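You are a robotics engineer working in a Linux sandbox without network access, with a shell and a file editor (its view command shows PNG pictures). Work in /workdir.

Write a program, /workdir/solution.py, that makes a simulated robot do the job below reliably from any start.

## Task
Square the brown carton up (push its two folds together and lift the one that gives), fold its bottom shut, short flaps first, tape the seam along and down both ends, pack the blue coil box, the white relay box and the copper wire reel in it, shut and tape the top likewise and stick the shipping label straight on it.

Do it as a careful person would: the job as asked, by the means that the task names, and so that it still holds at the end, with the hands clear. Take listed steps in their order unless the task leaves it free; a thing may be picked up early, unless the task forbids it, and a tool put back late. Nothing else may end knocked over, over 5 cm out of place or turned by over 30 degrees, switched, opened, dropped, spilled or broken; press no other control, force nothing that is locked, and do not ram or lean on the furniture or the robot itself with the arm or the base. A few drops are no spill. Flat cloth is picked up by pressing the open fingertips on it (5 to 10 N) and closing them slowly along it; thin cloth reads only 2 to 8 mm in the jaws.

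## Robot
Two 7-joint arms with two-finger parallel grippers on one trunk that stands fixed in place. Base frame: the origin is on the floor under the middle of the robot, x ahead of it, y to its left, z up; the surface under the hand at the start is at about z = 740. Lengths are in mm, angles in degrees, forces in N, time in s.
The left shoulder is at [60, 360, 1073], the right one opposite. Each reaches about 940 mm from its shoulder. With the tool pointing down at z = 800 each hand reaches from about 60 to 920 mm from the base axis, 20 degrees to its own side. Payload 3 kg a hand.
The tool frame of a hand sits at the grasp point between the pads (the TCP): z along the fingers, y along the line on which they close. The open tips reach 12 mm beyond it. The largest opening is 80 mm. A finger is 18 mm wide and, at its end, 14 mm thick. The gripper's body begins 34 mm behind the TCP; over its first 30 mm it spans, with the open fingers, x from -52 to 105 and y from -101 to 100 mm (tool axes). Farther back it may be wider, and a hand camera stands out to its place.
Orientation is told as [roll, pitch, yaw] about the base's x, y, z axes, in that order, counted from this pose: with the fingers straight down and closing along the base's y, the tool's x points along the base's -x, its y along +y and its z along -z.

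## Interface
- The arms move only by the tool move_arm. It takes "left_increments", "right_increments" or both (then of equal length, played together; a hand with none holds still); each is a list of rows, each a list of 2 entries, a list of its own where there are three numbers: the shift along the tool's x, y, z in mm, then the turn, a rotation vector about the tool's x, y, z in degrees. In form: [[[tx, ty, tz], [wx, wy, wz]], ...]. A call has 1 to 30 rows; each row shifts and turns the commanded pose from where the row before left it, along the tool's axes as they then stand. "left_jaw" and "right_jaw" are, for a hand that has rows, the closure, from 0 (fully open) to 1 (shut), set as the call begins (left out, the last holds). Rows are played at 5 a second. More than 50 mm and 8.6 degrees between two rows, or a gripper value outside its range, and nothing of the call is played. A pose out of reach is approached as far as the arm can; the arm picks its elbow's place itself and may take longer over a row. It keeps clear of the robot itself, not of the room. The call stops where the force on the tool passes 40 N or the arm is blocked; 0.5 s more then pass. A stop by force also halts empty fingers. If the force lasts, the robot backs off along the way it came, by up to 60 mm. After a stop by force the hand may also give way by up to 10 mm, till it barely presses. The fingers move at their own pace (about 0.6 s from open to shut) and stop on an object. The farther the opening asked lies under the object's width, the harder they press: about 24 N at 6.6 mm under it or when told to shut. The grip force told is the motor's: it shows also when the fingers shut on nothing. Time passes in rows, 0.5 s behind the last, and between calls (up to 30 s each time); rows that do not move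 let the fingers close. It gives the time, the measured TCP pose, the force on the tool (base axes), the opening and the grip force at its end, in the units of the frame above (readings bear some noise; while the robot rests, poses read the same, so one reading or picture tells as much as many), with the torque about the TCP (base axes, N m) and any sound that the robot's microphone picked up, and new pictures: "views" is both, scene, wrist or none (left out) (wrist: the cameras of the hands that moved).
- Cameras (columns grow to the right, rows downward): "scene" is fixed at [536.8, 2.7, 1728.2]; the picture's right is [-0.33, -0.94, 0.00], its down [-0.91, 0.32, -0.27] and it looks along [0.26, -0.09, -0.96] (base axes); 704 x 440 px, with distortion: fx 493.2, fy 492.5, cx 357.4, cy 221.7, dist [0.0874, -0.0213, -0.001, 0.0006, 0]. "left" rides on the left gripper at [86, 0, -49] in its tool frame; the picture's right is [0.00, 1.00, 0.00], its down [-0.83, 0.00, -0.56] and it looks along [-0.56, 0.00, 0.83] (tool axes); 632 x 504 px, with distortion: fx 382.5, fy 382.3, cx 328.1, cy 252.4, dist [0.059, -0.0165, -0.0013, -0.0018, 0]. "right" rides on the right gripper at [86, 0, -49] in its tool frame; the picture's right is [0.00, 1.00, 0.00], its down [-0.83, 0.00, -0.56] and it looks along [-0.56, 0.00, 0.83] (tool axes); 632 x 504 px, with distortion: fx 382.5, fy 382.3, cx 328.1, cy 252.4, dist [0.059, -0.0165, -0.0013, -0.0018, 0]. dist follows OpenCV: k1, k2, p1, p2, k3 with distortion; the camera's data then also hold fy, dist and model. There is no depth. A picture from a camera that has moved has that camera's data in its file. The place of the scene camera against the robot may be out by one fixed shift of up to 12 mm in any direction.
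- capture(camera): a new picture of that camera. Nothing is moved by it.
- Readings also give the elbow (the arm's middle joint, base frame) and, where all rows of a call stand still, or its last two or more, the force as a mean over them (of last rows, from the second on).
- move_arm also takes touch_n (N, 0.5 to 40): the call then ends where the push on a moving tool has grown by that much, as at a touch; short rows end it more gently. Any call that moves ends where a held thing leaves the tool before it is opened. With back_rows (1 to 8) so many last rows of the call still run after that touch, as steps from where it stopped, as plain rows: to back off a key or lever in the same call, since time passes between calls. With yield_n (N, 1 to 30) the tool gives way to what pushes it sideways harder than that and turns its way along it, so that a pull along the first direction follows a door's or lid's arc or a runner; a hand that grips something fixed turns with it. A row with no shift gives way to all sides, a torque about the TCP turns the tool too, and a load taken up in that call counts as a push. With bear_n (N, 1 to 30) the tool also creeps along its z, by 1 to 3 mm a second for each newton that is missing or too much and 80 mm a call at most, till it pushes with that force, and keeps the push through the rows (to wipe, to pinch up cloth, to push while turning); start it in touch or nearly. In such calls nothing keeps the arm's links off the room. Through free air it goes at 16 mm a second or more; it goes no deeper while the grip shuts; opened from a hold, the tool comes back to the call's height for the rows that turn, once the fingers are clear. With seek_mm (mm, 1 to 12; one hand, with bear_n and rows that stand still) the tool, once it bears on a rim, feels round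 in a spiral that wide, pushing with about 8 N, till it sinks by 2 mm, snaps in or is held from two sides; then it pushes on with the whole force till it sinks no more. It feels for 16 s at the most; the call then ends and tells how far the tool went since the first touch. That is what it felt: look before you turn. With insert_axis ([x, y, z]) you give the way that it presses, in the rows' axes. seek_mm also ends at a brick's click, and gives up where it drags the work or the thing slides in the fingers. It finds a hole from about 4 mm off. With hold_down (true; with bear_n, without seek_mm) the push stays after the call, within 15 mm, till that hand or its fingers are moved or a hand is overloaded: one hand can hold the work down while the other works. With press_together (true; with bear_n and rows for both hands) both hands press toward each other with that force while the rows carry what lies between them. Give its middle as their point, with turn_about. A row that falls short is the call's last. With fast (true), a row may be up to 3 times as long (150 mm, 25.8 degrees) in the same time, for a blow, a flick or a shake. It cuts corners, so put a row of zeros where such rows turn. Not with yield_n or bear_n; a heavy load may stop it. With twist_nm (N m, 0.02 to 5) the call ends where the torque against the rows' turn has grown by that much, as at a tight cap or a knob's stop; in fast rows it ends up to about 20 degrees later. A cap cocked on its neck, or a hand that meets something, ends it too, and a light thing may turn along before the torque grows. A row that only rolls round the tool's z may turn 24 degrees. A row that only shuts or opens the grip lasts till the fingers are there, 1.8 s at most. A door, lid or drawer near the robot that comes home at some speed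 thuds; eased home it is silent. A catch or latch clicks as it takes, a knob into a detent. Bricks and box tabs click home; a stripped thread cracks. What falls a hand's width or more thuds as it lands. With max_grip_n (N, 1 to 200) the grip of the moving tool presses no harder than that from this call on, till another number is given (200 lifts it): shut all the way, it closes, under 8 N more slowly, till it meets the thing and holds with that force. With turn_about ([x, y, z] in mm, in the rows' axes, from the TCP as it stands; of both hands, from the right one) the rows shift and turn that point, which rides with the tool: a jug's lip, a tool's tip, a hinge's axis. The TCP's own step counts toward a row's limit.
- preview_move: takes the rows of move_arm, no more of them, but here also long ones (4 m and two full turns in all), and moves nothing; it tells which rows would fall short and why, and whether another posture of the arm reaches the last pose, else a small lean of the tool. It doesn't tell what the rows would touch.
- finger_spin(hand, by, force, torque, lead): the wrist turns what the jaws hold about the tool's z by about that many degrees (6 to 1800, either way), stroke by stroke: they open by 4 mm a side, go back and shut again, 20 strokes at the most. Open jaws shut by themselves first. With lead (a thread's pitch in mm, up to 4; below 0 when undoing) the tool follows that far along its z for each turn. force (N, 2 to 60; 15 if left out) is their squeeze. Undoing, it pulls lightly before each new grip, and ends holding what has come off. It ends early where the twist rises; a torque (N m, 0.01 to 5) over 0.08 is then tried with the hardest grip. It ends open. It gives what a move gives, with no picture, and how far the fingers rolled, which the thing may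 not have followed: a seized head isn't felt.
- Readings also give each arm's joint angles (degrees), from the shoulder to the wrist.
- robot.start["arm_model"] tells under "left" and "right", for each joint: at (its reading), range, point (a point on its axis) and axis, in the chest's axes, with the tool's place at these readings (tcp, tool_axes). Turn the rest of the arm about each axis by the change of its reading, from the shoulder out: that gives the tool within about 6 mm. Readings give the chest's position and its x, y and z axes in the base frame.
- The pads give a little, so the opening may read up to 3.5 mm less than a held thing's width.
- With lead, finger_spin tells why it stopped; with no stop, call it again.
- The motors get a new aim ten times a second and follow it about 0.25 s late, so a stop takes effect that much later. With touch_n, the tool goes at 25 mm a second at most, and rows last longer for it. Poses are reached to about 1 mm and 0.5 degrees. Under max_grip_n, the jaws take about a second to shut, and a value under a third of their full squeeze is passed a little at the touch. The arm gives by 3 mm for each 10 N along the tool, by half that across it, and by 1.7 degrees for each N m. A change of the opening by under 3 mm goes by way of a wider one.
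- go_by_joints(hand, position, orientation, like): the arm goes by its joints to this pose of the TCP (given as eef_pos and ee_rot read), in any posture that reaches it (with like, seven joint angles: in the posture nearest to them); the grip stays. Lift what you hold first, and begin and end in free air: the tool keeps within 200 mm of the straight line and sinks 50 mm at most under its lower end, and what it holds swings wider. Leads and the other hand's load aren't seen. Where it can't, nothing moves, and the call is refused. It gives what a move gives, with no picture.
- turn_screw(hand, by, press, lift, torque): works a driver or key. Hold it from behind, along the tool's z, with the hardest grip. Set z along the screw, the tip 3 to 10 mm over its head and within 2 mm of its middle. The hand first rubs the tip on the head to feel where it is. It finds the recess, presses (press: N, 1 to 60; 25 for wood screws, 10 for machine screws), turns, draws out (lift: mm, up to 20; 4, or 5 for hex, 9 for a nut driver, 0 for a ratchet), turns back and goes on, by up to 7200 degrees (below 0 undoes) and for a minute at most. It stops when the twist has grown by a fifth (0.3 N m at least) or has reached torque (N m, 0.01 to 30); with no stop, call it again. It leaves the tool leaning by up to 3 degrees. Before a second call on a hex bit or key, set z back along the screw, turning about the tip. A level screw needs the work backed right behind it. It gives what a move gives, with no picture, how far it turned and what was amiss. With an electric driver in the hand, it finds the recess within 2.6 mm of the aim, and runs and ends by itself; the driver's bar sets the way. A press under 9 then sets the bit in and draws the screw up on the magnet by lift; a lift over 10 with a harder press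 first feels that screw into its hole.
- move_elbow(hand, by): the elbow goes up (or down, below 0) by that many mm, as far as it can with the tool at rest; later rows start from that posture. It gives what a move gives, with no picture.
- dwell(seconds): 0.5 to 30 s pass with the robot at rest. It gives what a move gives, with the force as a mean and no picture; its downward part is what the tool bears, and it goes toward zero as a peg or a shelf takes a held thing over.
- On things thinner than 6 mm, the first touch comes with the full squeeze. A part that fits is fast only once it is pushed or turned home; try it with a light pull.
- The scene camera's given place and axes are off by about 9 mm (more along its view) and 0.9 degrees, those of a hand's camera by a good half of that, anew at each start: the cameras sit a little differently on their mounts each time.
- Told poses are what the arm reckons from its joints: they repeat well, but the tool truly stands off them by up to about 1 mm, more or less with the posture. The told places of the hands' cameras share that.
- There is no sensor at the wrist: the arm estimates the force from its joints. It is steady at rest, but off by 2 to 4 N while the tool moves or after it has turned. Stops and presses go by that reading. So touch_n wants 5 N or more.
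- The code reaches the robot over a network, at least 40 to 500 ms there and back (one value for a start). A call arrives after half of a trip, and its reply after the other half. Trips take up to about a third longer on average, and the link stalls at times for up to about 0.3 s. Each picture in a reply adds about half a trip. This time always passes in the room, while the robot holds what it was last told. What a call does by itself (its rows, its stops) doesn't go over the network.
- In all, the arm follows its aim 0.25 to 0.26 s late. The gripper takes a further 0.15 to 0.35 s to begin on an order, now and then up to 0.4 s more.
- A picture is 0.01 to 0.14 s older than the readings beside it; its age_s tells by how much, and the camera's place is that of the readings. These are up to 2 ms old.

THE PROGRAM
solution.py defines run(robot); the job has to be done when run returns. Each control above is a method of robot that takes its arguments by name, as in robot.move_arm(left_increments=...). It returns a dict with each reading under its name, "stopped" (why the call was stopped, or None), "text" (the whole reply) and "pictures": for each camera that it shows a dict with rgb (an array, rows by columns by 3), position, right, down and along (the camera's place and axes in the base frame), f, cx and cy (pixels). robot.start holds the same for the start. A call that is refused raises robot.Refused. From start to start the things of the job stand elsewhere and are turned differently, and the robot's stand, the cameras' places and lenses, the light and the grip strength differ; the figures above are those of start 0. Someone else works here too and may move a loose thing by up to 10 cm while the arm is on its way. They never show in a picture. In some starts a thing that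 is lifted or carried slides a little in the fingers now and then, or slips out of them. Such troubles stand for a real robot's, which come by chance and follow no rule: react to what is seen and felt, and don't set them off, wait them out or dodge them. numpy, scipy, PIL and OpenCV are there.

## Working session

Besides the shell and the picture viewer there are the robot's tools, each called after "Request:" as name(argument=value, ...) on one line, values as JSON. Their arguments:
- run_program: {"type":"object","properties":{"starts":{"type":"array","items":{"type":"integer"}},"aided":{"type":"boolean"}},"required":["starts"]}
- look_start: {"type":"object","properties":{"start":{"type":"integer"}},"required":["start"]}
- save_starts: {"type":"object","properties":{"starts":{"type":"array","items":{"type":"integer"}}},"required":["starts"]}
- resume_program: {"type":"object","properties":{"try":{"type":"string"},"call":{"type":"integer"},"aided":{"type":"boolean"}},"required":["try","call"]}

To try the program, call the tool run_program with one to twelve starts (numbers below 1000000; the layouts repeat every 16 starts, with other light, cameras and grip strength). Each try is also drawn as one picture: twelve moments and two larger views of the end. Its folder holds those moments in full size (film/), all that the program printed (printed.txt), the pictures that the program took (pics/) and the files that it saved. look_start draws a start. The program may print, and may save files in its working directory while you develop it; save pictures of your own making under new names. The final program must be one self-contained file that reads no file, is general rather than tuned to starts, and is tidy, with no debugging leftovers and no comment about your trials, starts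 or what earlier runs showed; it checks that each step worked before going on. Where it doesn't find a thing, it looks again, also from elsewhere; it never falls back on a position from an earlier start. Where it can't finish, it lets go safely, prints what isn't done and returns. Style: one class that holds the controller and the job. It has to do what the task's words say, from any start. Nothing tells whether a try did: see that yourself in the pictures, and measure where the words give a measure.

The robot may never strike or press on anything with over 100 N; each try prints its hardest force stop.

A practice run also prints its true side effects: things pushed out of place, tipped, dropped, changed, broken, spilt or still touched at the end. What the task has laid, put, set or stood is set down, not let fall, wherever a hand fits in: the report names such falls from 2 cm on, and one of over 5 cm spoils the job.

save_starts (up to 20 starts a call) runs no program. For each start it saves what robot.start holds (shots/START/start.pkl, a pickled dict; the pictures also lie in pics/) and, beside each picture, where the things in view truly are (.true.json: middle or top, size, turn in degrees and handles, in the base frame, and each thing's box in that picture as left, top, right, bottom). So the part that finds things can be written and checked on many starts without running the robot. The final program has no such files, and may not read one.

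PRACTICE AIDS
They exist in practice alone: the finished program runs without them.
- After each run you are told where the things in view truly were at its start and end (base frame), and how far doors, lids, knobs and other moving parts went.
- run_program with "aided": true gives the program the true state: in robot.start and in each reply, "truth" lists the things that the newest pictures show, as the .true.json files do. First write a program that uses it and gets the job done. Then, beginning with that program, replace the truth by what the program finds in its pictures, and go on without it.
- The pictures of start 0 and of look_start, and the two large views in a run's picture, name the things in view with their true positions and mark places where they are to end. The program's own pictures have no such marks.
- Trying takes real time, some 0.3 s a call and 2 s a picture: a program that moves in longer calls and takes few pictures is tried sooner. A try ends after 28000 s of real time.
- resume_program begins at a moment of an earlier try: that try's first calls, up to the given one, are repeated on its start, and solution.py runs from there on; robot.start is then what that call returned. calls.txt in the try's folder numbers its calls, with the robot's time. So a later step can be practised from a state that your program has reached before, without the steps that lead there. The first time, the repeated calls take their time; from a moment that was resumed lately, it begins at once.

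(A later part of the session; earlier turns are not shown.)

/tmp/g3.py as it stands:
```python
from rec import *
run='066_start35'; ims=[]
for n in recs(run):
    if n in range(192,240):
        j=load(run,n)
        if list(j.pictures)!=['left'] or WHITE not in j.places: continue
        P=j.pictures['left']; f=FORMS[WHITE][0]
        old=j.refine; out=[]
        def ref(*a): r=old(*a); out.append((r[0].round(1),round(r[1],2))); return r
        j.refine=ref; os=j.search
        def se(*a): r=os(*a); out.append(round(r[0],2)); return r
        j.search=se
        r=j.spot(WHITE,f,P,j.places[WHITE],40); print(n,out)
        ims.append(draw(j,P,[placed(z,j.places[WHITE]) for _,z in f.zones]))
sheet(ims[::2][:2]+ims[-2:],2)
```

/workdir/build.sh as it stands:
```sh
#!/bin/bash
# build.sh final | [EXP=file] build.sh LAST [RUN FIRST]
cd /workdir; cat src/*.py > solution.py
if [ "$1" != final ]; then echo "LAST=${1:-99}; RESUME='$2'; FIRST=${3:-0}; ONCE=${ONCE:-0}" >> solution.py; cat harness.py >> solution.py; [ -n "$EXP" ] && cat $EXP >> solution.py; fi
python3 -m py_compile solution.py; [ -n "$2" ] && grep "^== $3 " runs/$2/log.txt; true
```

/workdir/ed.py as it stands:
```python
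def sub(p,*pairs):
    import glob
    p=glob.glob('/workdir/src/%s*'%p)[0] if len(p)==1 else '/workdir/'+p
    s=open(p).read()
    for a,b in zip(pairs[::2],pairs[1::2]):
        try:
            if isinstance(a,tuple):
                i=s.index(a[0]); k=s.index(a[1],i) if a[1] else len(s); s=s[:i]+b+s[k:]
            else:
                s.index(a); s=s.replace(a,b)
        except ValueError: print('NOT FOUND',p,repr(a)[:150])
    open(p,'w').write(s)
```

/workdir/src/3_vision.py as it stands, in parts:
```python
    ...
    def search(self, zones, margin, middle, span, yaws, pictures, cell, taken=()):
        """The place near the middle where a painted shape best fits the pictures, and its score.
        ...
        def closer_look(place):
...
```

View /workdir/pics/a.png

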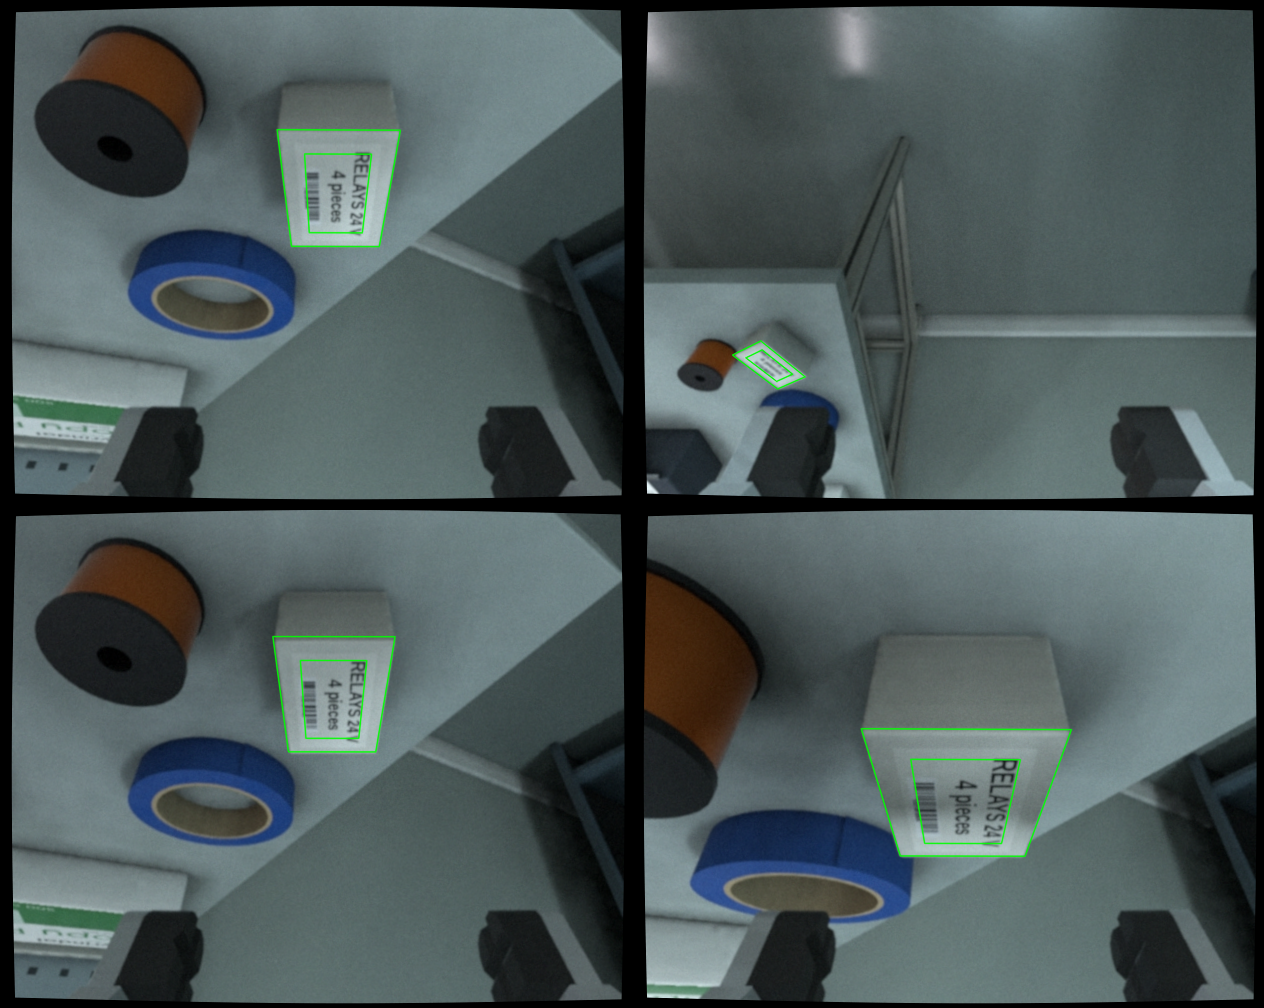

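```bash
cd /workdir && cat > /tmp/e.py <<'E'
from ed import sub
sub('3','''        def closer_look(place):
            yaws = place[2] + (np.arange(-8, 9, 2) if form.period > 1 else np.zeros(1))
            score, place = self.search(zones, form.margin, place[:2], 12, yaws, [picture], 1.5)''','''        def closer_look(place, leeway=12):
            yaws = place[2] + (np.arange(-8, 9, 2) if form.period > 1 and leeway else np.zeros(1))
            score, place = self.search(zones, form.margin, place[:2], leeway, yaws, [picture], 1.5)''',
'''            sights.append(closer_look(near))''','''            sights += [closer_look(near), closer_look(near, 0)]''')
E
./py /tmp/e.py; ./py /tmp/g3.py | cut -c1-260 | sed 's/np.float64//g;s/array//g' | grep "^196\|^210\|^224\|^238"; ONCE=4 ./build.sh 10; cat ov
```

```text
196 [0.25, 0.36, (([645.6, 320.2,  24.9]), (0.35)), 0.36, (([645.6, 320.2,  24.9]), (0.35)), 0.3, (([646.8, 316.7,  30.9]), (0.74))]
210 [0.25, 0.36, (([645.9, 318.8,  26. ]), (0.4)), 0.36, (([645.9, 318.8,  26. ]), (0.4)), 0.31, (([646.9, 316.5,  30.8]), (0.76))]
224 [0.26, 0.36, (([646. , 319.6,  25.2]), (0.38)), 0.36, (([646. , 319.6,  25.2]), (0.38)), 0.31, (([647.1, 316.6,  30.7]), (0.75))]
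238 [0.25, 0.36, (([645.9, 316.2,  30.2]), (0.64)), 0.36, (([645.9, 316.2,  30.2]), (0.64)), 0.32, (([646.1, 316.2,  30.5]), (0.76))]
#!/bin/bash
# ov RUN : failures and step starts, one line per start
for d in $(ls -dv runs/$1_start*); do echo "--- ${d#runs/}: $(grep -E '^== ' $d/log.txt | awk '{printf "%s@%s ",$2,$(NF-4)}')"; awk '/^ *[0-9]+ +[0-9.]+ /{n=$1} /FAILED|Trying|Turning|Taking|keeps|Traceback|Error|Not done|job is done/{print "   "n": "substr($0,1,150)} /STOP/&&!/as was asked/{print "   "n": STOP "$3" "substr($0,index($0,"STOP")+5,70)}' $d/log.txt; done
```

Request:
run_program(starts=[41,42,45,46,47,49,50,52,54,55,56,60], aided=true)

```text
start 41: the program ran to its end; ended at 763 s after 264 calls; force stops 0; side effects: blue coil box was let fall 2 cm into its place; picture: runs/080_start41/film.png
truly, at the start (base frame, mm): brown carton middle [694.0, -136.0, 742.0], turned -81.0 degrees; blue coil box middle [724.0, 60.0, 758.0], turned -120.0 degrees; brown carton inside top [650.0, -143.0, 818.0], turned -81.0 degrees; white relay box middle [668.0, 259.0, 757.0], turned 141.0 degrees; copper wire reel middle [762.0, 212.0, 760.0], turned -32.0 degrees; shipping label middle [864.0, 142.0, 815.0], turned -114.0 degrees; brown carton front bottom flap middle [606.0, -150.0, 742.0], turned to 0.0 degrees (shut 90.0, open 0.0); brown carton left bottom flap middle [604.0, -115.0, 748.0], turned to 0.0 degrees (shut 90.0, open 0.0); brown carton back bottom flap middle [629.0, -298.0, 751.0], turned to 0.0 degrees (shut 90.0, open 0.0); brown carton left wall middle [688.0, -101.0, 748.0], turned to 2.0 degrees (shut 90.0, open 0.0); brown carton back wall middle [717.0, -284.0, 751.0], turned to 178.0 degrees (shut 90.0,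 open 0.0); brown carton left top flap middle [772.0, -88.0, 748.0], turned to 0.0 degrees (shut 90.0, open 0.0); brown carton front top flap middle [781.0, -122.0, 742.0], turned to 0.0 degrees (shut 90.0, open 0.0); masking tape middle [790.0, 355.0, 752.0], turned -90.0 degrees; brown carton back top flap middle [805.0, -270.0, 751.0], turned to 0.0 degrees (shut 90.0, open 0.0)
truly, at the end (base frame, mm): brown carton middle [642.0, -197.0, 792.0], turned 148.0 degrees; shipping label middle [698.0, -95.0, 845.0], turned -122.0 degrees
truly, parts that move: brown carton front bottom flap turns from 90 (shut) to 0 (open) degrees: 0 at the start, -107.4 to 90.9 on the way, 90 at the end; brown carton left bottom flap turns from 90 (shut) to 0 (open) degrees: 0 at the start, 0 to 126 on the way, 89.7 at the end; brown carton back bottom flap turns from 90 (shut) to 0 (open) degrees: 0 at the start, -107.8 to 90.3 on the way, 90 at the end; brown carton left wall turns from 90 (shut) to 0 (open) degrees: 2 at the start, 2 to 135 on the way, 87.5 at the end; brown carton back wall turns from 90 (shut) to 0 (open) degrees: 178 at the start, 45 to 178 on the way, 92.5 at the end; brown carton left top flap turns from 90 (shut) to 0 (open) degrees: 0 at the start, -110 to 121.7 on the way, 89.9 at the end; brown carton front top flap turns from 90 (shut) to 0 (open) degrees: 0 at the start, -109.4 to 90.6 on the way, 90.2 at the end; brown carton back top flap turns from 90 (shut) to 0 (open) degrees: 0 at the start, -107.2 to 90.3 on the way, 90.2 at the end

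start 42: the program ran to its end; ended at 755 s after 287 calls; force stops 0; side effects: blue coil box was let fall 2 cm into its place; picture: runs/080_start42/film.png
truly, at the start (base frame, mm): brown carton middle [712.0, -24.0, 742.0], turned -81.0 degrees; blue coil box middle [664.0, 168.0, 758.0], turned -26.0 degrees; brown carton inside top [668.0, -31.0, 818.0], turned -81.0 degrees; white relay box middle [626.0, 300.0, 757.0], turned -56.0 degrees; copper wire reel middle [708.0, 259.0, 760.0], turned -98.0 degrees; shipping label middle [869.0, 104.0, 815.0], turned -75.0 degrees; masking tape middle [790.0, 405.0, 752.0], turned -90.0 degrees; brown carton back bottom flap middle [647.0, -185.0, 751.0], turned to 0.0 degrees (shut 90.0, open 0.0); brown carton back wall middle [735.0, -172.0, 751.0], turned to 178.0 degrees (shut 90.0, open 0.0); red tape gun middle [764.0, -393.0, 769.0], turned 33.0 degrees; brown carton back top flap middle [823.0, -158.0, 751.0], turned to 0.0 degrees (shut 90.0, open 0.0); brown carton front bottom flap middle [624.0, -37.0, 742.0], turned to 0.0 degrees (shut 90.0, open 0.0); brown carton left bottom flap middle [623.0, -2.0, 748.0], turned to 0.0 degrees (shut 90.0, open 0.0); brown carton left wall middle [707.0, 11.0, 748.0], turned to 2.0 degrees (shut 90.0, open 0.0); brown carton front top flap middle [800.0, -10.0, 742.0], turned to 0.0 degrees (shut 90.0, open 0.0)
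truly, at the end (base frame, mm): brown carton middle [641.0, -195.0, 792.0], turned 149.0 degrees; shipping label middle [693.0, -92.0, 845.0], turned -122.0 degrees
truly, parts that move: brown carton back bottom flap turns from 90 (shut) to 0 (open) degrees: 0 at the start, -108.1 to 90.3 on the way, 90 at the end; brown carton back wall turns from 90 (shut) to 0 (open) degrees: 178 at the start, 45.3 to 178 on the way, 92.6 at the end; brown carton back top flap turns from 90 (shut) to 0 (open) degrees: 0 at the start, -106.8 to 90.3 on the way, 90.2 at the end; brown carton front bottom flap turns from 90 (shut) to 0 (open) degrees: 0 at the start, -107.2 to 90.3 on the way, 90 at the end; brown carton left bottom flap turns from 90 (shut) to 0 (open) degrees: 0 at the start, 0 to 127.6 on the way, 89.7 at the end; brown carton left wall turns from 90 (shut) to 0 (open) degrees: 2 at the start, 2 to 134.7 on the way, 87.4 at the end; brown carton front top flap turns from 90 (shut) to 0 (open) degrees: 0 at the start, -109.2 to 90.6 on the way, 90.2 at the end; brown carton left top flap turns from 90 (shut) to 0 (open) degrees: 0 at the start, -109.4 to 121.8 on the way, 89.9 at the end

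start 45: the program ran to its end; ended at 912 s after 318 calls; force stops 0; side effects: none; picture: runs/080_start45/film.png
truly, at the start (base frame, mm): brown carton middle [699.0, -214.0, 742.0], turned -77.0 degrees; blue coil box middle [918.0, -172.0, 758.0], turned 26.0 degrees; brown carton inside top [656.0, -225.0, 818.0], turned -77.0 degrees; white relay box middle [679.0, 150.0, 757.0], turned 85.0 degrees; copper wire reel middle [780.0, -46.0, 760.0], turned -55.0 degrees; shipping label middle [778.0, 100.0, 815.0], turned -72.0 degrees; label feeder middle [809.0, 110.0, 777.0], turned -72.0 degrees; brown carton back bottom flap middle [647.0, -381.0, 751.0], turned to 0.0 degrees (shut 90.0, open 0.0); brown carton back wall middle [734.0, -360.0, 751.0], turned to 178.0 degrees (shut 90.0, open 0.0); brown carton front bottom flap middle [613.0, -235.0, 742.0], turned to 0.0 degrees (shut 90.0, open 0.0); brown carton left bottom flap middle [608.0, -200.0, 748.0], turned to 0.0 degrees (shut 90.0, open 0.0); masking tape middle [840.0, 305.0, 752.0], turned -90.0 degrees; brown carton left wall middle [691.0, -180.0, 748.0], turned to 2.0 degrees (shut 90.0, open 0.0); brown carton back top flap middle [820.0, -339.0, 751.0], turned to 0.0 degrees (shut 90.0, open 0.0); brown carton front top flap middle [785.0, -194.0, 742.0], turned to 0.0 degrees (shut 90.0, open 0.0); brown carton left top flap middle [773.0, -160.0, 748.0], turned to 0.0 degrees (shut 90.0, open 0.0)
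truly, at the end (base frame, mm): brown carton middle [643.0, -200.0, 792.0], turned 148.0 degrees; shipping label middle [700.0, -98.0, 845.0], turned -121.0 degrees
truly, parts that move: brown carton back bottom flap turns from 90 (shut) to 0 (open) degrees: 0 at the start, -104.6 to 90.3 on the way, 90 at the end; brown carton back wall turns from 90 (shut) to 0 (open) degrees: 178 at the start, 45 to 178 on the way, 92.5 at the end; brown carton front bottom flap turns from 90 (shut) to 0 (open) degrees: 0 at the start, -106.4 to 90.5 on the way, 90 at the end; brown carton left bottom flap turns from 90 (shut) to 0 (open) degrees: 0 at the start, 0 to 123.4 on the way, 89.7 at the end; brown carton left wall turns from 90 (shut) to 0 (open) degrees: 2 at the start, 2 to 135 on the way, 87.5 at the end; brown carton back top flap turns from 90 (shut) to 0 (open) degrees: 0 at the start, -107.4 to 90.3 on the way, 90.2 at the end; brown carton front top flap turns from 90 (shut) to 0 (open) degrees: 0 at the start, -110.9 to 90.6 on the way, 90.2 at the end; brown carton left top flap turns from 90 (shut) to 0 (open) degrees: 0 at the start, -110.4 to 121.6 on the way, 89.9 at the end

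start 46: the program ran to its end; ended at 758 s after 274 calls; force stops 0; side effects: none; picture: runs/080_start46/film.png
truly, at the start (base frame, mm): brown carton middle [723.0, -142.0, 742.0], turned -83.0 degrees; blue coil box middle [715.0, 79.0, 758.0], turned -171.0 degrees; brown carton inside top [679.0, -148.0, 818.0], turned -83.0 degrees; white relay box middle [692.0, 269.0, 757.0], turned -22.0 degrees; copper wire reel middle [904.0, 272.0, 760.0], turned 87.0 degrees; shipping label middle [886.0, 103.0, 815.0], turned -99.0 degrees; brown carton front bottom flap middle [635.0, -154.0, 742.0], turned to 0.0 degrees (shut 90.0, open 0.0); brown carton left bottom flap middle [635.0, -118.0, 748.0], turned to 0.0 degrees (shut 90.0, open 0.0); brown carton back bottom flap middle [654.0, -302.0, 751.0], turned to 0.0 degrees (shut 90.0, open 0.0); brown carton left wall middle [719.0, -107.0, 748.0], turned to 2.0 degrees (shut 90.0, open 0.0); brown carton back wall middle [742.0, -291.0, 751.0], turned to 178.0 degrees (shut 90.0, open 0.0); brown carton left top flap middle [803.0, -97.0, 748.0], turned to 0.0 degrees (shut 90.0, open 0.0); brown carton front top flap middle [811.0, -131.0, 742.0], turned to 0.0 degrees (shut 90.0, open 0.0); brown carton back top flap middle [830.0, -280.0, 751.0], turned to 0.0 degrees (shut 90.0, open 0.0); label feeder middle [919.0, 97.0, 777.0], turned -99.0 degrees; masking tape middle [840.0, 405.0, 752.0], turned -90.0 degrees
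truly, at the end (base frame, mm): brown carton middle [643.0, -195.0, 792.0], turned 148.0 degrees; shipping label middle [700.0, -95.0, 845.0], turned -121.0 degrees
truly, parts that move: brown carton front bottom flap turns from 90 (shut) to 0 (open) degrees: 0 at the start, -104.4 to 90.3 on the way, 90 at the end; brown carton left bottom flap turns from 90 (shut) to 0 (open) degrees: 0 at the start, 0 to 123.8 on the way, 89.7 at the end; brown carton back bottom flap turns from 90 (shut) to 0 (open) degrees: 0 at the start, -104.8 to 90.3 on the way, 90 at the end; brown carton left wall turns from 90 (shut) to 0 (open) degrees: 2 at the start, 2 to 135 on the way, 87.5 at the end; brown carton back wall turns from 90 (shut) to 0 (open) degrees: 178 at the start, 45 to 178 on the way, 92.5 at the end; brown carton left top flap turns from 90 (shut) to 0 (open) degrees: 0 at the start, -109 to 120.1 on the way, 89.9 at the end; brown carton front top flap turns from 90 (shut) to 0 (open) degrees: 0 at the start, -109.1 to 90.3 on the way, 90.2 at the end; brown carton back top flap turns from 90 (shut) to 0 (open) degrees: 0 at the start, -106.8 to 90.3 on the way, 90.2 at the end

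start 47: the program ran to its end; ended at 835 s after 306 calls; force stops 0; side effects: none; picture: runs/080_start47/film.png
truly, at the start (base frame, mm): brown carton middle [678.0, -210.0, 742.0], turned -87.0 degrees; blue coil box middle [698.0, 84.0, 758.0], turned -157.0 degrees; brown carton inside top [634.0, -213.0, 818.0], turned -87.0 degrees; white relay box middle [665.0, -39.0, 757.0], turned 10.0 degrees; copper wire reel middle [669.0, 199.0, 760.0], turned 94.0 degrees; shipping label middle [827.0, 72.0, 815.0], turned -58.0 degrees; brown carton back bottom flap middle [598.0, -365.0, 751.0], turned to 0.0 degrees (shut 90.0, open 0.0); brown carton back wall middle [687.0, -360.0, 751.0], turned to 178.0 degrees (shut 90.0, open 0.0); brown carton front bottom flap middle [589.0, -216.0, 742.0], turned to 0.0 degrees (shut 90.0, open 0.0); brown carton left bottom flap middle [591.0, -180.0, 748.0], turned to 0.0 degrees (shut 90.0, open 0.0); brown carton left wall middle [676.0, -175.0, 748.0], turned to 2.0 degrees (shut 90.0, open 0.0); brown carton back top flap middle [776.0, -355.0, 751.0], turned to 0.0 degrees (shut 90.0, open 0.0); brown carton front top flap middle [767.0, -205.0, 742.0], turned to 0.0 degrees (shut 90.0, open 0.0); brown carton left top flap middle [761.0, -170.0, 748.0], turned to 0.0 degrees (shut 90.0, open 0.0); red tape gun middle [756.0, -589.0, 769.0], turned 5.0 degrees
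truly, at the end (base frame, mm): brown carton middle [607.0, -252.0, 792.0], turned 151.0 degrees; shipping label middle [657.0, -150.0, 845.0], turned -119.0 degrees
truly, parts that move: brown carton back bottom flap turns from 90 (shut) to 0 (open) degrees: 0 at the start, -104.7 to 90.3 on the way, 90 at the end; brown carton back wall turns from 90 (shut) to 0 (open) degrees: 178 at the start, 45 to 178 on the way, 91.7 at the end; brown carton front bottom flap turns from 90 (shut) to 0 (open) degrees: 0 at the start, -109 to 91 on the way, 90 at the end; brown carton left bottom flap turns from 90 (shut) to 0 (open) degrees: 0 at the start, 0 to 122.4 on the way, 89.7 at the end; brown carton left wall turns from 90 (shut) to 0 (open) degrees: 2 at the start, 2 to 135 on the way, 88.3 at the end; brown carton back top flap turns from 90 (shut) to 0 (open) degrees: 0 at the start, -107.1 to 90.3 on the way, 90.2 at the end; brown carton front top flap turns from 90 (shut) to 0 (open) degrees: 0 at the start, -108.8 to 90.8 on the way, 90.2 at the end; brown carton left top flap turns from 90 (shut) to 0 (open) degrees: 0 at the start, -109.9 to 121.7 on the way, 89.9 at the end

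start 49: the program ran to its end; ended at 594 s after 202 calls; force stops 0; side effects: sp carton back bottom is still touched; sp carton front bottom is still touched; sp gun is still touched; picture: runs/080_start49/film.png
truly, at the start (base frame, mm): brown carton middle [726.0, -207.0, 742.0], turned -89.0 degrees; blue coil box middle [679.0, -17.0, 758.0], turned 115.0 degrees; brown carton inside top [682.0, -207.0, 818.0], turned -89.0 degrees; white relay box middle [628.0, 133.0, 757.0], turned 42.0 degrees; copper wire reel middle [811.0, -6.0, 760.0], turned 145.0 degrees; shipping label middle [823.0, 175.0, 815.0], turned -109.0 degrees; brown carton back bottom flap middle [640.0, -358.0, 751.0], turned to 0.0 degrees (shut 90.0, open 0.0); brown carton front bottom flap middle [637.0, -208.0, 742.0], turned to 0.0 degrees (shut 90.0, open 0.0); brown carton left bottom flap middle [641.0, -173.0, 748.0], turned to 0.0 degrees (shut 90.0, open 0.0); brown carton right bottom flap middle [644.0, -393.0, 744.0], turned to -0.0 degrees (shut 90.0, open 0.0); brown carton back wall middle [729.0, -357.0, 751.0], turned to 178.0 degrees (shut 90.0, open 0.0); brown carton left wall middle [726.0, -172.0, 748.0], turned to 2.0 degrees (shut 90.0, open 0.0); masking tape middle [790.0, 355.0, 752.0], turned -90.0 degrees; label feeder middle [855.0, 165.0, 777.0], turned -109.0 degrees
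truly, at the end (base frame, mm): brown carton middle [682.0, -175.0, 866.0], turned -28.0 degrees; blue coil box middle [632.0, 285.0, 758.0], turned -180.0 degrees; brown carton inside top [718.0, -107.0, 911.0], turned -28.0 degrees; white relay box middle [599.0, 390.0, 757.0], turned 90.0 degrees; copper wire reel middle [661.0, 197.0, 760.0], turned 144.0 degrees; shipping label middle [823.0, 175.0, 815.0], turned -109.0 degrees; brown carton left bottom flap middle [655.0, -76.0, 913.0], turned to 90.0 degrees (shut 90.0, open 0.0); red tape gun middle [898.0, -200.0, 1076.0], turned -53.0 degrees; brown carton left wall middle [622.0, -56.0, 866.0], turned to 87.5 degrees (shut 90.0, open 0.0); brown carton front bottom flap middle [700.0, -142.0, 917.0], turned to 90.3 degrees (shut 90.0, open 0.0); brown carton back bottom flap middle [741.0, -76.0, 917.0], turned to 90.3 degrees (shut 90.0, open 0.0); brown carton back wall middle [759.0, -42.0, 866.0], turned to 92.5 degrees (shut 90.0, open 0.0); brown carton right bottom flap middle [786.0, -142.0, 913.0], turned to 90.0 degrees (shut 90.0, open 0.0); leaflet middle [1094.0, -227.0, 873.0], turned -80.0 degrees; label feeder middle [855.0, 165.0, 777.0], turned -109.0 degrees
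truly, parts that move: brown carton back bottom flap turns from 90 (shut) to 0 (open) degrees: 0 at the start, -107 to 90.3 on the way, 90.3 at the end; brown carton front bottom flap turns from 90 (shut) to 0 (open) degrees: 0 at the start, -107.9 to 90.7 on the way, 90.3 at the end; brown carton left bottom flap turns from 90 (shut) to 0 (open) degrees: 0 at the start, 0 to 125 on the way, 90 at the end; brown carton right bottom flap turns from 90 (shut) to 0 (open) degrees: -0 at the start, -0 to 120.4 on the way, 90 at the end; brown carton back wall turns from 90 (shut) to 0 (open) degrees: 178 at the start, 45 to 178 on the way, 92.5 at the end; brown carton left wall turns from 90 (shut) to 0 (open) degrees: 2 at the start, 2 to 135 on the way, 87.5 at the end; brown carton back top flap turns from 90 (shut) to 0 (open) degrees: 0 at the start, -0.2 to 3.2 on the way, -0.1 at the end; brown carton front top flap turns from 90 (shut) to 0 (open) degrees: 0 at the start, 0 to 2.3 on the way, 2.3 at the end

start 50: the program ran to its end; ended at 909 s after 318 calls; force stops 1, the hardest at 40 N; side effects: sp label is still touched; picture: runs/080_start50/film.png
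truly, at the start (base frame, mm): brown carton middle [723.0, -187.0, 742.0], turned -88.0 degrees; blue coil box middle [677.0, 31.0, 758.0], turned 150.0 degrees; brown carton inside top [678.0, -189.0, 818.0], turned -88.0 degrees; white relay box middle [676.0, 163.0, 757.0], turned -44.0 degrees; copper wire reel middle [776.0, 140.0, 760.0], turned 91.0 degrees; shipping label middle [849.0, 32.0, 815.0], turned -101.0 degrees; brown carton back bottom flap middle [639.0, -340.0, 751.0], turned to 0.0 degrees (shut 90.0, open 0.0); masking tape middle [790.0, 255.0, 752.0], turned -90.0 degrees; brown carton back wall middle [728.0, -337.0, 751.0], turned to 178.0 degrees (shut 90.0, open 0.0); brown carton front bottom flap middle [634.0, -190.0, 742.0], turned to 0.0 degrees (shut 90.0, open 0.0); brown carton left bottom flap middle [637.0, -155.0, 748.0], turned to 0.0 degrees (shut 90.0, open 0.0); brown carton back top flap middle [817.0, -334.0, 751.0], turned to 0.0 degrees (shut 90.0, open 0.0); brown carton left wall middle [721.0, -152.0, 748.0], turned to 2.0 degrees (shut 90.0, open 0.0); brown carton front top flap middle [811.0, -184.0, 742.0], turned to 0.0 degrees (shut 90.0, open 0.0); label feeder middle [881.0, 25.0, 777.0], turned -101.0 degrees; brown carton left top flap middle [806.0, -149.0, 748.0], turned to 0.0 degrees (shut 90.0, open 0.0)
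truly, at the end (base frame, mm): brown carton middle [643.0, -195.0, 792.0], turned 149.0 degrees; shipping label middle [361.0, 499.0, 977.0], turned 0.0 degrees
truly, parts that move: brown carton back bottom flap turns from 90 (shut) to 0 (open) degrees: 0 at the start, -105.3 to 90.3 on the way, 90 at the end; brown carton back wall turns from 90 (shut) to 0 (open) degrees: 178 at the start, 45 to 178 on the way, 92.5 at the end; brown carton front bottom flap turns from 90 (shut) to 0 (open) degrees: 0 at the start, -107.3 to 90.3 on the way, 90 at the end; brown carton left bottom flap turns from 90 (shut) to 0 (open) degrees: 0 at the start, 0 to 123.2 on the way, 89.7 at the end; brown carton back top flap turns from 90 (shut) to 0 (open) degrees: 0 at the start, -106.6 to 90.3 on the way, 90.3 at the end; brown carton left wall turns from 90 (shut) to 0 (open) degrees: 2 at the start, 2 to 135 on the way, 87.5 at the end; brown carton front top flap turns from 90 (shut) to 0 (open) degrees: 0 at the start, -107.2 to 90.6 on the way, 90.2 at the end; brown carton left top flap turns from 90 (shut) to 0 (open) degrees: 0 at the start, -110.5 to 122.2 on the way, 90 at the end

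start 52: the program ran to its end; ended at 848 s after 315 calls; force stops 0; side effects: none; picture: runs/080_start52/film.png
truly, at the start (base frame, mm): brown carton middle [740.0, -270.0, 742.0], turned -90.0 degrees; blue coil box middle [662.0, 25.0, 758.0], turned 101.0 degrees; brown carton inside top [695.0, -270.0, 818.0], turned -90.0 degrees; white relay box middle [737.0, -101.0, 757.0], turned 116.0 degrees; copper wire reel middle [640.0, 178.0, 760.0], turned -68.0 degrees; shipping label middle [843.0, 35.0, 815.0], turned -90.0 degrees; brown carton back bottom flap middle [651.0, -420.0, 751.0], turned to 0.0 degrees (shut 90.0, open 0.0); brown carton right bottom flap middle [655.0, -455.0, 744.0], turned to -0.0 degrees (shut 90.0, open 0.0); brown carton front bottom flap middle [651.0, -270.0, 742.0], turned to 0.0 degrees (shut 90.0, open 0.0); brown carton left bottom flap middle [655.0, -235.0, 748.0], turned to 0.0 degrees (shut 90.0, open 0.0); brown carton back wall middle [740.0, -420.0, 751.0], turned to 178.0 degrees (shut 90.0, open 0.0); brown carton left wall middle [740.0, -235.0, 748.0], turned to 2.0 degrees (shut 90.0, open 0.0); brown carton back top flap middle [829.0, -420.0, 751.0], turned to 0.0 degrees (shut 90.0, open 0.0); brown carton front top flap middle [829.0, -270.0, 742.0], turned to 0.0 degrees (shut 90.0, open 0.0); brown carton left top flap middle [825.0, -235.0, 748.0], turned to 0.0 degrees (shut 90.0, open 0.0); masking tape middle [790.0, 255.0, 752.0], turned -90.0 degrees
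truly, at the end (base frame, mm): brown carton middle [636.0, -209.0, 792.0], turned 147.0 degrees; shipping label middle [692.0, -109.0, 845.0], turned -122.0 degrees
truly, parts that move: brown carton back bottom flap turns from 90 (shut) to 0 (open) degrees: 0 at the start, -106.1 to 90.3 on the way, 90 at the end; brown carton right bottom flap turns from 90 (shut) to 0 (open) degrees: -0 at the start, -0 to 120.8 on the way, 89.7 at the end; brown carton front bottom flap turns from 90 (shut) to 0 (open) degrees: 0 at the start, -109 to 90.3 on the way, 90 at the end; brown carton left bottom flap turns from 90 (shut) to 0 (open) degrees: 0 at the start, 0 to 125.9 on the way, 89.7 at the end; brown carton back wall turns from 90 (shut) to 0 (open) degrees: 178 at the start, 45 to 178 on the way, 92.5 at the end; brown carton left wall turns from 90 (shut) to 0 (open) degrees: 2 at the start, 2 to 135 on the way, 87.5 at the end; brown carton back top flap turns from 90 (shut) to 0 (open) degrees: 0 at the start, -105.9 to 90.3 on the way, 90.2 at the end; brown carton front top flap turns from 90 (shut) to 0 (open) degrees: 0 at the start, -109.6 to 90.3 on the way, 90.2 at the end

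start 54: the program ran to its end; ended at 911 s after 336 calls; force stops 1, the hardest at 40 N; side effects: none; picture: runs/080_start54/film.png
truly, at the start (base frame, mm): brown carton middle [735.0, -206.0, 742.0], turned -72.0 degrees; blue coil box middle [752.0, 138.0, 758.0], turned -167.0 degrees; brown carton inside top [693.0, -220.0, 818.0], turned -72.0 degrees; white relay box middle [670.0, 275.0, 757.0], turned -43.0 degrees; copper wire reel middle [630.0, 69.0, 760.0], turned 102.0 degrees; shipping label middle [779.0, 9.0, 815.0], turned -92.0 degrees; brown carton front bottom flap middle [651.0, -234.0, 742.0], turned to 0.0 degrees (shut 90.0, open 0.0); brown carton left bottom flap middle [643.0, -199.0, 748.0], turned to 0.0 degrees (shut 90.0, open 0.0); brown carton back bottom flap middle [698.0, -376.0, 751.0], turned to 0.0 degrees (shut 90.0, open 0.0); brown carton left wall middle [724.0, -172.0, 748.0], turned to 2.0 degrees (shut 90.0, open 0.0); brown carton back wall middle [782.0, -348.0, 751.0], turned to 178.0 degrees (shut 90.0, open 0.0); brown carton left top flap middle [805.0, -146.0, 748.0], turned to 0.0 degrees (shut 90.0, open 0.0); brown carton front top flap middle [819.0, -178.0, 742.0], turned to 0.0 degrees (shut 90.0, open 0.0); brown carton back top flap middle [866.0, -320.0, 751.0], turned to 0.0 degrees (shut 90.0, open 0.0); label feeder middle [812.0, 8.0, 777.0], turned -92.0 degrees; masking tape middle [790.0, 305.0, 752.0], turned -90.0 degrees
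truly, at the end (base frame, mm): brown carton middle [621.0, -222.0, 792.0], turned 148.0 degrees; shipping label middle [679.0, -121.0, 845.0], turned -121.0 degrees
truly, parts that move: brown carton front bottom flap turns from 90 (shut) to 0 (open) degrees: 0 at the start, -108.9 to 90.3 on the way, 90 at the end; brown carton left bottom flap turns from 90 (shut) to 0 (open) degrees: 0 at the start, 0 to 121.2 on the way, 89.7 at the end; brown carton back bottom flap turns from 90 (shut) to 0 (open) degrees: 0 at the start, -104 to 90.3 on the way, 90 at the end; brown carton left wall turns from 90 (shut) to 0 (open) degrees: 2 at the start, 2 to 135 on the way, 87.5 at the end; brown carton back wall turns from 90 (shut) to 0 (open) degrees: 178 at the start, 45 to 178 on the way, 92.5 at the end; brown carton left top flap turns from 90 (shut) to 0 (open) degrees: 0 at the start, -113.4 to 123.6 on the way, 89.9 at the end; brown carton front top flap turns from 90 (shut) to 0 (open) degrees: 0 at the start, -110.4 to 90.6 on the way, 90.2 at the end; brown carton back top flap turns from 90 (shut) to 0 (open) degrees: 0 at the start, -104.5 to 90.3 on the way, 90.2 at the end

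start 55: the program ran to its end; ended at 763 s after 280 calls; force stops 0; side effects: none; picture: runs/080_start55/film.png
truly, at the start (base frame, mm): brown carton middle [755.0, -190.0, 742.0], turned -91.0 degrees; blue coil box middle [750.0, 56.0, 758.0], turned 56.0 degrees; brown carton inside top [711.0, -189.0, 818.0], turned -91.0 degrees; white relay box middle [638.0, 22.0, 757.0], turned 57.0 degrees; copper wire reel middle [737.0, 239.0, 760.0], turned -55.0 degrees; shipping label middle [843.0, 135.0, 815.0], turned -90.0 degrees; brown carton back bottom flap middle [665.0, -338.0, 751.0], turned to 0.0 degrees (shut 90.0, open 0.0); label feeder middle [876.0, 135.0, 777.0], turned -90.0 degrees; brown carton right bottom flap middle [668.0, -373.0, 744.0], turned to -0.0 degrees (shut 90.0, open 0.0); masking tape middle [790.0, 355.0, 752.0], turned -90.0 degrees; brown carton front bottom flap middle [667.0, -188.0, 742.0], turned to 0.0 degrees (shut 90.0, open 0.0); brown carton left bottom flap middle [671.0, -153.0, 748.0], turned to 0.0 degrees (shut 90.0, open 0.0); brown carton back wall middle [753.0, -340.0, 751.0], turned to 178.0 degrees (shut 90.0, open 0.0); brown carton left wall middle [756.0, -155.0, 748.0], turned to 2.0 degrees (shut 90.0, open 0.0); brown carton back top flap middle [842.0, -341.0, 751.0], turned to 0.0 degrees (shut 90.0, open 0.0); red tape gun middle [764.0, -541.0, 769.0], turned 10.0 degrees
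truly, at the end (base frame, mm): brown carton middle [642.0, -194.0, 792.0], turned 149.0 degrees; shipping label middle [697.0, -91.0, 845.0], turned -121.0 degrees
truly, parts that move: brown carton back bottom flap turns from 90 (shut) to 0 (open) degrees: 0 at the start, -106 to 90.3 on the way, 90 at the end; brown carton right bottom flap turns from 90 (shut) to 0 (open) degrees: -0 at the start, -0 to 119.9 on the way, 89.7 at the end; brown carton front bottom flap turns from 90 (shut) to 0 (open) degrees: 0 at the start, -106.7 to 90.5 on the way, 90 at the end; brown carton left bottom flap turns from 90 (shut) to 0 (open) degrees: 0 at the start, 0 to 124.7 on the way, 89.7 at the end; brown carton back wall turns from 90 (shut) to 0 (open) degrees: 178 at the start, 45 to 178 on the way, 92.5 at the end; brown carton left wall turns from 90 (shut) to 0 (open) degrees: 2 at the start, 2 to 135 on the way, 87.5 at the end; brown carton back top flap turns from 90 (shut) to 0 (open) degrees: 0 at the start, -105.6 to 90.3 on the way, 90.2 at the end; brown carton front top flap turns from 90 (shut) to 0 (open) degrees: 0 at the start, -109.1 to 90.6 on the way, 90.2 at the end

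start 56: the program ran to its end; ended at 924 s after 333 calls; force stops 0; side effects: none; picture: runs/080_start56/film.png
truly, at the start (base frame, mm): brown carton middle [708.0, -200.0, 742.0], turned -84.0 degrees; blue coil box middle [688.0, -14.0, 758.0], turned 74.0 degrees; brown carton inside top [664.0, -204.0, 818.0], turned -84.0 degrees; white relay box middle [717.0, 99.0, 757.0], turned 113.0 degrees; copper wire reel middle [805.0, 26.0, 760.0], turned 61.0 degrees; shipping label middle [845.0, 146.0, 815.0], turned -83.0 degrees; brown carton front bottom flap middle [620.0, -209.0, 742.0], turned to 0.0 degrees (shut 90.0, open 0.0); brown carton left bottom flap middle [620.0, -173.0, 748.0], turned to 0.0 degrees (shut 90.0, open 0.0); brown carton back bottom flap middle [635.0, -358.0, 751.0], turned to 0.0 degrees (shut 90.0, open 0.0); brown carton right bottom flap middle [643.0, -392.0, 744.0], turned to -0.0 degrees (shut 90.0, open 0.0); label feeder middle [877.0, 150.0, 777.0], turned -83.0 degrees; masking tape middle [790.0, 355.0, 752.0], turned -90.0 degrees; brown carton left wall middle [705.0, -165.0, 748.0], turned to 2.0 degrees (shut 90.0, open 0.0); brown carton back wall middle [724.0, -349.0, 751.0], turned to 178.0 degrees (shut 90.0, open 0.0); brown carton left top flap middle [789.0, -156.0, 748.0], turned to 0.0 degrees (shut 90.0, open 0.0); brown carton front top flap middle [797.0, -190.0, 742.0], turned to 0.0 degrees (shut 90.0, open 0.0)
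truly, at the end (base frame, mm): brown carton middle [646.0, -197.0, 792.0], turned 151.0 degrees; shipping label middle [698.0, -94.0, 845.0], turned -119.0 degrees
truly, parts that move: brown carton front bottom flap turns from 90 (shut) to 0 (open) degrees: 0 at the start, -107.6 to 90.6 on the way, 90 at the end; brown carton left bottom flap turns from 90 (shut) to 0 (open) degrees: 0 at the start, 0 to 120.3 on the way, 89.7 at the end; brown carton back bottom flap turns from 90 (shut) to 0 (open) degrees: 0 at the start, -104.7 to 90.3 on the way, 90 at the end; brown carton right bottom flap turns from 90 (shut) to 0 (open) degrees: -0 at the start, -0 to 120 on the way, 89.7 at the end; brown carton left wall turns from 90 (shut) to 0 (open) degrees: 2 at the start, 2 to 135 on the way, 89.7 at the end; brown carton back wall turns from 90 (shut) to 0 (open) degrees: 178 at the start, 45 to 178 on the way, 90.3 at the end; brown carton left top flap turns from 90 (shut) to 0 (open) degrees: 0 at the start, -109.1 to 122.1 on the way, 89.9 at the end; brown carton front top flap turns from 90 (shut) to 0 (open) degrees: 0 at the start, -109.2 to 90.9 on the way, 90.2 at the end

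start 60: the program ran to its end; ended at 1086 s after 371 calls; force stops 0; side effects: sp carton back top is still touched; sp carton front top is still touched; sp gun is still touched; picture: runs/080_start60/film.png
truly, at the start (base frame, mm): brown carton middle [740.0, -111.0, 742.0], turned -97.0 degrees; blue coil box middle [676.0, 106.0, 758.0], turned -125.0 degrees; brown carton inside top [696.0, -106.0, 818.0], turned -97.0 degrees; white relay box middle [779.0, 104.0, 757.0], turned 92.0 degrees; copper wire reel middle [835.0, 250.0, 760.0], turned -150.0 degrees; shipping label middle [893.0, 112.0, 815.0], turned -105.0 degrees; brown carton back bottom flap middle [633.0, -249.0, 751.0], turned to 0.0 degrees (shut 90.0, open 0.0); brown carton front bottom flap middle [652.0, -100.0, 742.0], turned to 0.0 degrees (shut 90.0, open 0.0); brown carton back wall middle [721.0, -260.0, 751.0], turned to 178.0 degrees (shut 90.0, open 0.0); brown carton left bottom flap middle [660.0, -66.0, 748.0], turned to 0.0 degrees (shut 90.0, open 0.0); brown carton left wall middle [744.0, -76.0, 748.0], turned to 2.0 degrees (shut 90.0, open 0.0); brown carton back top flap middle [809.0, -271.0, 751.0], turned to 0.0 degrees (shut 90.0, open 0.0); brown carton front top flap middle [828.0, -122.0, 742.0], turned to 0.0 degrees (shut 90.0, open 0.0); brown carton left top flap middle [828.0, -87.0, 748.0], turned to 0.0 degrees (shut 90.0, open 0.0); red tape gun middle [826.0, -470.0, 769.0], turned 1.0 degrees
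truly, at the end (base frame, mm): brown carton middle [643.0, -199.0, 792.0], turned 148.0 degrees; shipping label middle [893.0, 112.0, 815.0], turned -105.0 degrees; brown carton right top flap middle [619.0, -92.0, 839.0], turned to 90.0 degrees (shut 90.0, open 0.0); red tape gun middle [850.0, -237.0, 1013.0], turned -16.0 degrees; brown carton right wall middle [586.0, -73.0, 792.0], turned to 87.5 degrees (shut 90.0, open 0.0); brown carton back top flap middle [699.0, -98.0, 843.0], turned to 90.3 degrees (shut 90.0, open 0.0); brown carton front top flap middle [663.0, -167.0, 843.0], turned to 90.3 degrees (shut 90.0, open 0.0); brown carton back wall middle [719.0, -66.0, 792.0], turned to 92.5 degrees (shut 90.0, open 0.0); brown carton left top flap middle [743.0, -173.0, 839.0], turned to 90.0 degrees (shut 90.0, open 0.0); brown carton left wall middle [776.0, -192.0, 792.0], turned to 87.5 degrees (shut 90.0, open 0.0); leaflet middle [1143.0, -246.0, 873.0], turned -78.0 degrees; label feeder middle [925.0, 104.0, 777.0], turned -105.0 degrees
truly, parts that move: brown carton back bottom flap turns from 90 (shut) to 0 (open) degrees: 0 at the start, -107.1 to 90.3 on the way, 90 at the end; brown carton front bottom flap turns from 90 (shut) to 0 (open) degrees: 0 at the start, -110.5 to 90.9 on the way, 90 at the end; brown carton back wall turns from 90 (shut) to 0 (open) degrees: 178 at the start, 45 to 178 on the way, 92.5 at the end; brown carton left bottom flap turns from 90 (shut) to 0 (open) degrees: 0 at the start, 0 to 124.4 on the way, 89.7 at the end; brown carton left wall turns from 90 (shut) to 0 (open) degrees: 2 at the start, 2 to 135 on the way, 87.5 at the end; brown carton back top flap turns from 90 (shut) to 0 (open) degrees: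 0 at the start, -107.1 to 90.3 on the way, 90.3 at the end; brown carton front top flap turns from 90 (shut) to 0 (open) degrees: 0 at the start, -110.3 to 90.5 on the way, 90.3 at the end; brown carton left top flap turns from 90 (shut) to 0 (open) degrees: 0 at the start, -111.8 to 120.4 on the way, 90 at the end
```

```bash
cd /workdir && ./ov 080 | sed 's/: 0@.*//' | cut -c1-150
```

```text
--- 080_start41
   264: The job is done.
--- 080_start42
   193: FAILED pack the copper wire reel the copper wire reel isn't where it was
   287: The job is done.
--- 080_start45
   107: FAILED shut and tape the bottom the flaps aren't shut
   308: FAILED stick the label on left hand out of reach, approached as far as the arm can
   312: Taking the left hand away: left hand out of reach, approached as far as the arm can
   318: The job is done.
--- 080_start46
   274: The job is done.
--- 080_start47
   177: FAILED pack the blue coil box the blue coil box has moved
   186: FAILED pack the blue coil box the blue coil box has moved
   273: The left arm keeps its posture: go_by_joints was refused: it found no way there; nothing moved
   305: The job is done.
--- 080_start49
   27: Trying to make room: the copper wire reel has moved
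   32: Trying to make room: the copper wire reel has moved
   118: FAILED shut and tape the bottom the gun doesn't sit well in the jaws
   144: FAILED shut and tape the bottom the gun doesn't sit well in the jaws
   170: FAILED shut and tape the bottom the gun doesn't sit well in the jaws
   199: FAILED shut and tape the bottom the gun doesn't sit well in the jaws
--- 080_start50
   253: STOP stick_label>take_label>grip stopped in row 4 (left hand): the force on the tool passed its limit a
   253: FAILED stick the label on stopped in row 4 (left hand): the force on the tool passed its limit at 40 N (the readings are from after the stop);
   274: FAILED stick the label on the shipping label isn't seen
   293: FAILED stick the label on the shipping label isn't seen
   315: FAILED stick the label on the shipping label isn't seen
--- 080_start52
   229: FAILED shut and tape the top the gun doesn't sit well in the jaws
   315: The job is done.
--- 080_start54
   11: STOP make_room>arrange>shift>set_down stopped in row 3 (left hand): the held thing left the tool; the comman
   11: Trying to make room: stopped in row 3 (left hand): the held thing left the tool; the commanded pose is now the measured one
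   202: STOP pack stopped in row 10 (left hand): the held thing left the tool; the comma
   202: FAILED pack the blue coil box stopped in row 10 (left hand): the held thing left the tool; the commanded pose is now the measured one
   336: The job is done.
--- 080_start55
   280: The job is done.
--- 080_start56
   36: Trying to make room: the blue coil box isn't seen
   216: FAILED pack the blue coil box the blue coil box isn't seen
   333: The job is done.
--- 080_start60
   105: FAILED shut and tape the bottom the gun doesn't sit well in the jaws
   131: FAILED shut and tape the bottom the gun doesn't sit well in the jaws
   284: FAILED shut and tape the top the gun doesn't sit well in the jaws
   312: FAILED shut and tape the top the gun doesn't sit well in the jaws
   340: FAILED shut and tape the top the gun doesn't sit well in the jaws
   368: FAILED shut and tape the top the gun doesn't sit well in the jaws
```

```bash
cd /workdir && for r in 49 60 52; do echo "-- $r"; grep -B6 "doesn't sit" runs/080_start$r/log.txt | grep "inhand\|fit\|take_gun" | cut -c1-130 | head -15; done; grep -h -B1 -A3 "inhand tape" runs/080_start4[1256]/log.txt | grep "inhand\|fit" | head -16 | cut -c1-100
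```

```text
-- 49
117 360.0 seal>take_gun>rise r[ 728 -590  968] e2.5 F[ 0  2 -5] w21.9 T-0.05 el1286  
118 366.1 seal>take_gun r[ 865 -216 1118] e1.2 F[-1  1 -6] w21.9 T0.13 el1264  PIC
      !inhand tape gun [-34.2  17.8  -1.8] [59.5  0.3 -1.9]
      !fit [0. 0. 0. 3. 0.] 0.00
      !fit [-9.  0.  0.  3.  0.] 0.00
      !fit [-17.6   0.4  -1.2   0.6  -0.1] 0.29
143 433.7 seal>take_gun>rise r[ 730 -589  969] e1.1 F[ 0  0 -3] w21.9 T0.04 el1284  
144 439.9 seal>take_gun r[ 866 -206 1118] e2.0 F[-1  1 -5] w21.9 T-0.04 el1263  PIC
      !inhand tape gun [-35.3  17.6   0.1] [57.3  0.6  0.2]
      !fit [0. 0. 0. 3. 0.] 0.00
      !fit [-9.  0.  0.  3.  0.] 0.00
      !fit [-17.6   0.3   0.8   0.2  -0.2] 0.32
169 506.4 seal>take_gun>rise r[ 732 -588  970] e0.8 F[ 0 -1 -4] w21.9 T0.09 el1281  
170 512.7 seal>take_gun r[ 872 -195 1119] e2.9 F[ 0  0 -7] w21.9 T-0.05 el1257  PIC
      !inhand tape gun [-35.8  18.    1. ] [57.9  0.5  1.1]
-- 60
104 322.5 seal>take_gun>rise r[ 792 -487  969] e1.6 F[ 3  0 -6] w22.0 T-0.01 el1251  
105 329.6 seal>take_gun r[ 856 -215 1118] e0.5 F[  2  -1 -11] w22.0 T0.60 el1272  PIC
      !inhand tape gun [-36.1  17.2  -0.4] [57.5  0.3 -0.3]
      !fit [0. 0. 0. 3. 0.] 0.00
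      !fit [-9.  0.  0.  3.  0.] 0.00
      !fit [-18.1   0.   -0.    0.3  -0.2] 0.32
130 399.9 seal>take_gun>rise r[ 792 -485  970] e1.4 F[-2  0 -4] w22.0 T0.09 el1253  
131 406.2 seal>take_gun r[ 860 -205 1118] e0.3 F[ 0 -1 -8] w22.0 T0.41 el1269  PIC
      !inhand tape gun [-35.8  17.3  -0.1] [57.1 -0.1 -0.2]
      !fit [0. 0. 0. 3. 0.] 0.00
      !fit [-9.  0.  0.  3.  0.] 0.00
      !fit [-18.1  -0.1   1.1   0.8  -0.2] 0.34
283 842.3 seal>take_gun>rise r[ 799 -484  970] e1.3 F[ 1  0 -5] w22.0 T-0.04 el1246  
284 849.1 seal>take_gun r[ 833 -227 1046] e1.8 F[ 2 -2 -7] w22.0 T0.41 el1274  PIC
      !inhand tape gun [-33.2  17.5   2. ] [60.5 -0.   1.8]
-- 52
228 629.7 seal>take_gun>rise r[ 734 -665  969] e1.4 F[ 0  1 -4] w22.0 T0.04 el1254  
229 636.4 seal>take_gun r[ 832 -231 1044] e1.1 F[ 0 -2 -5] w22.0 T-0.32 el1275  PIC
      !inhand tape gun [-37.1  17.7  13. ] [ 51.8  -0.3 -16.5]
      !fit [0. 0. 0. 3. 0.] 0.00
      !fit [-9.  0.  0.  3.  0.] 0.00
      !fit [-18.   0.   0.   3.   0.] 0.00
      !inhand tape gun [-36.9  17.3  -0.4] [56.8  0.5 -1.6]
      !fit [-1.5 -1.  -0.9  0.8 -0.2] 0.90
      !fit [-7.8 -0.9 -0.6  1.  -0.2] 0.44
      !fit [-16.8  -0.7  -0.1   1.2  -0.3] 0.38
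      !inhand tape gun [-36.3  17.1   0.1] [57.3 -0.   0.5]
      !fit [ 0.1 -1.3  0.5 -0.  -0.2] 0.91
      !fit [-9.2 -1.3  0.9  0.2 -0.2] 0.48
      !fit [-18.6  -1.1   0.9   0.2  -0.2] 0.39
      !inhand tape gun [-32.6  18.    0.8] [60.2 -0.2  0.4]
      !fit [ 2.9 -0.6  1.7  0.6  0. ] 0.90
      !fit [-9.  -0.6  1.8  0.5  0. ] 0.90
      !fit [-18.   -0.5   2.4   1.   -0. ] 0.51
      !inhand tape gun [-33.5  17.7   1.3] [60.4 -0.   1.1]
      !fit [ 2.3 -0.5  2.3  1.   0.1] 0.91
      !fit [-8.9 -0.5  2.6  1.   0.1] 0.91
      !fit [-17.7  -0.5   3.    1.3   0. ] 0.51
```

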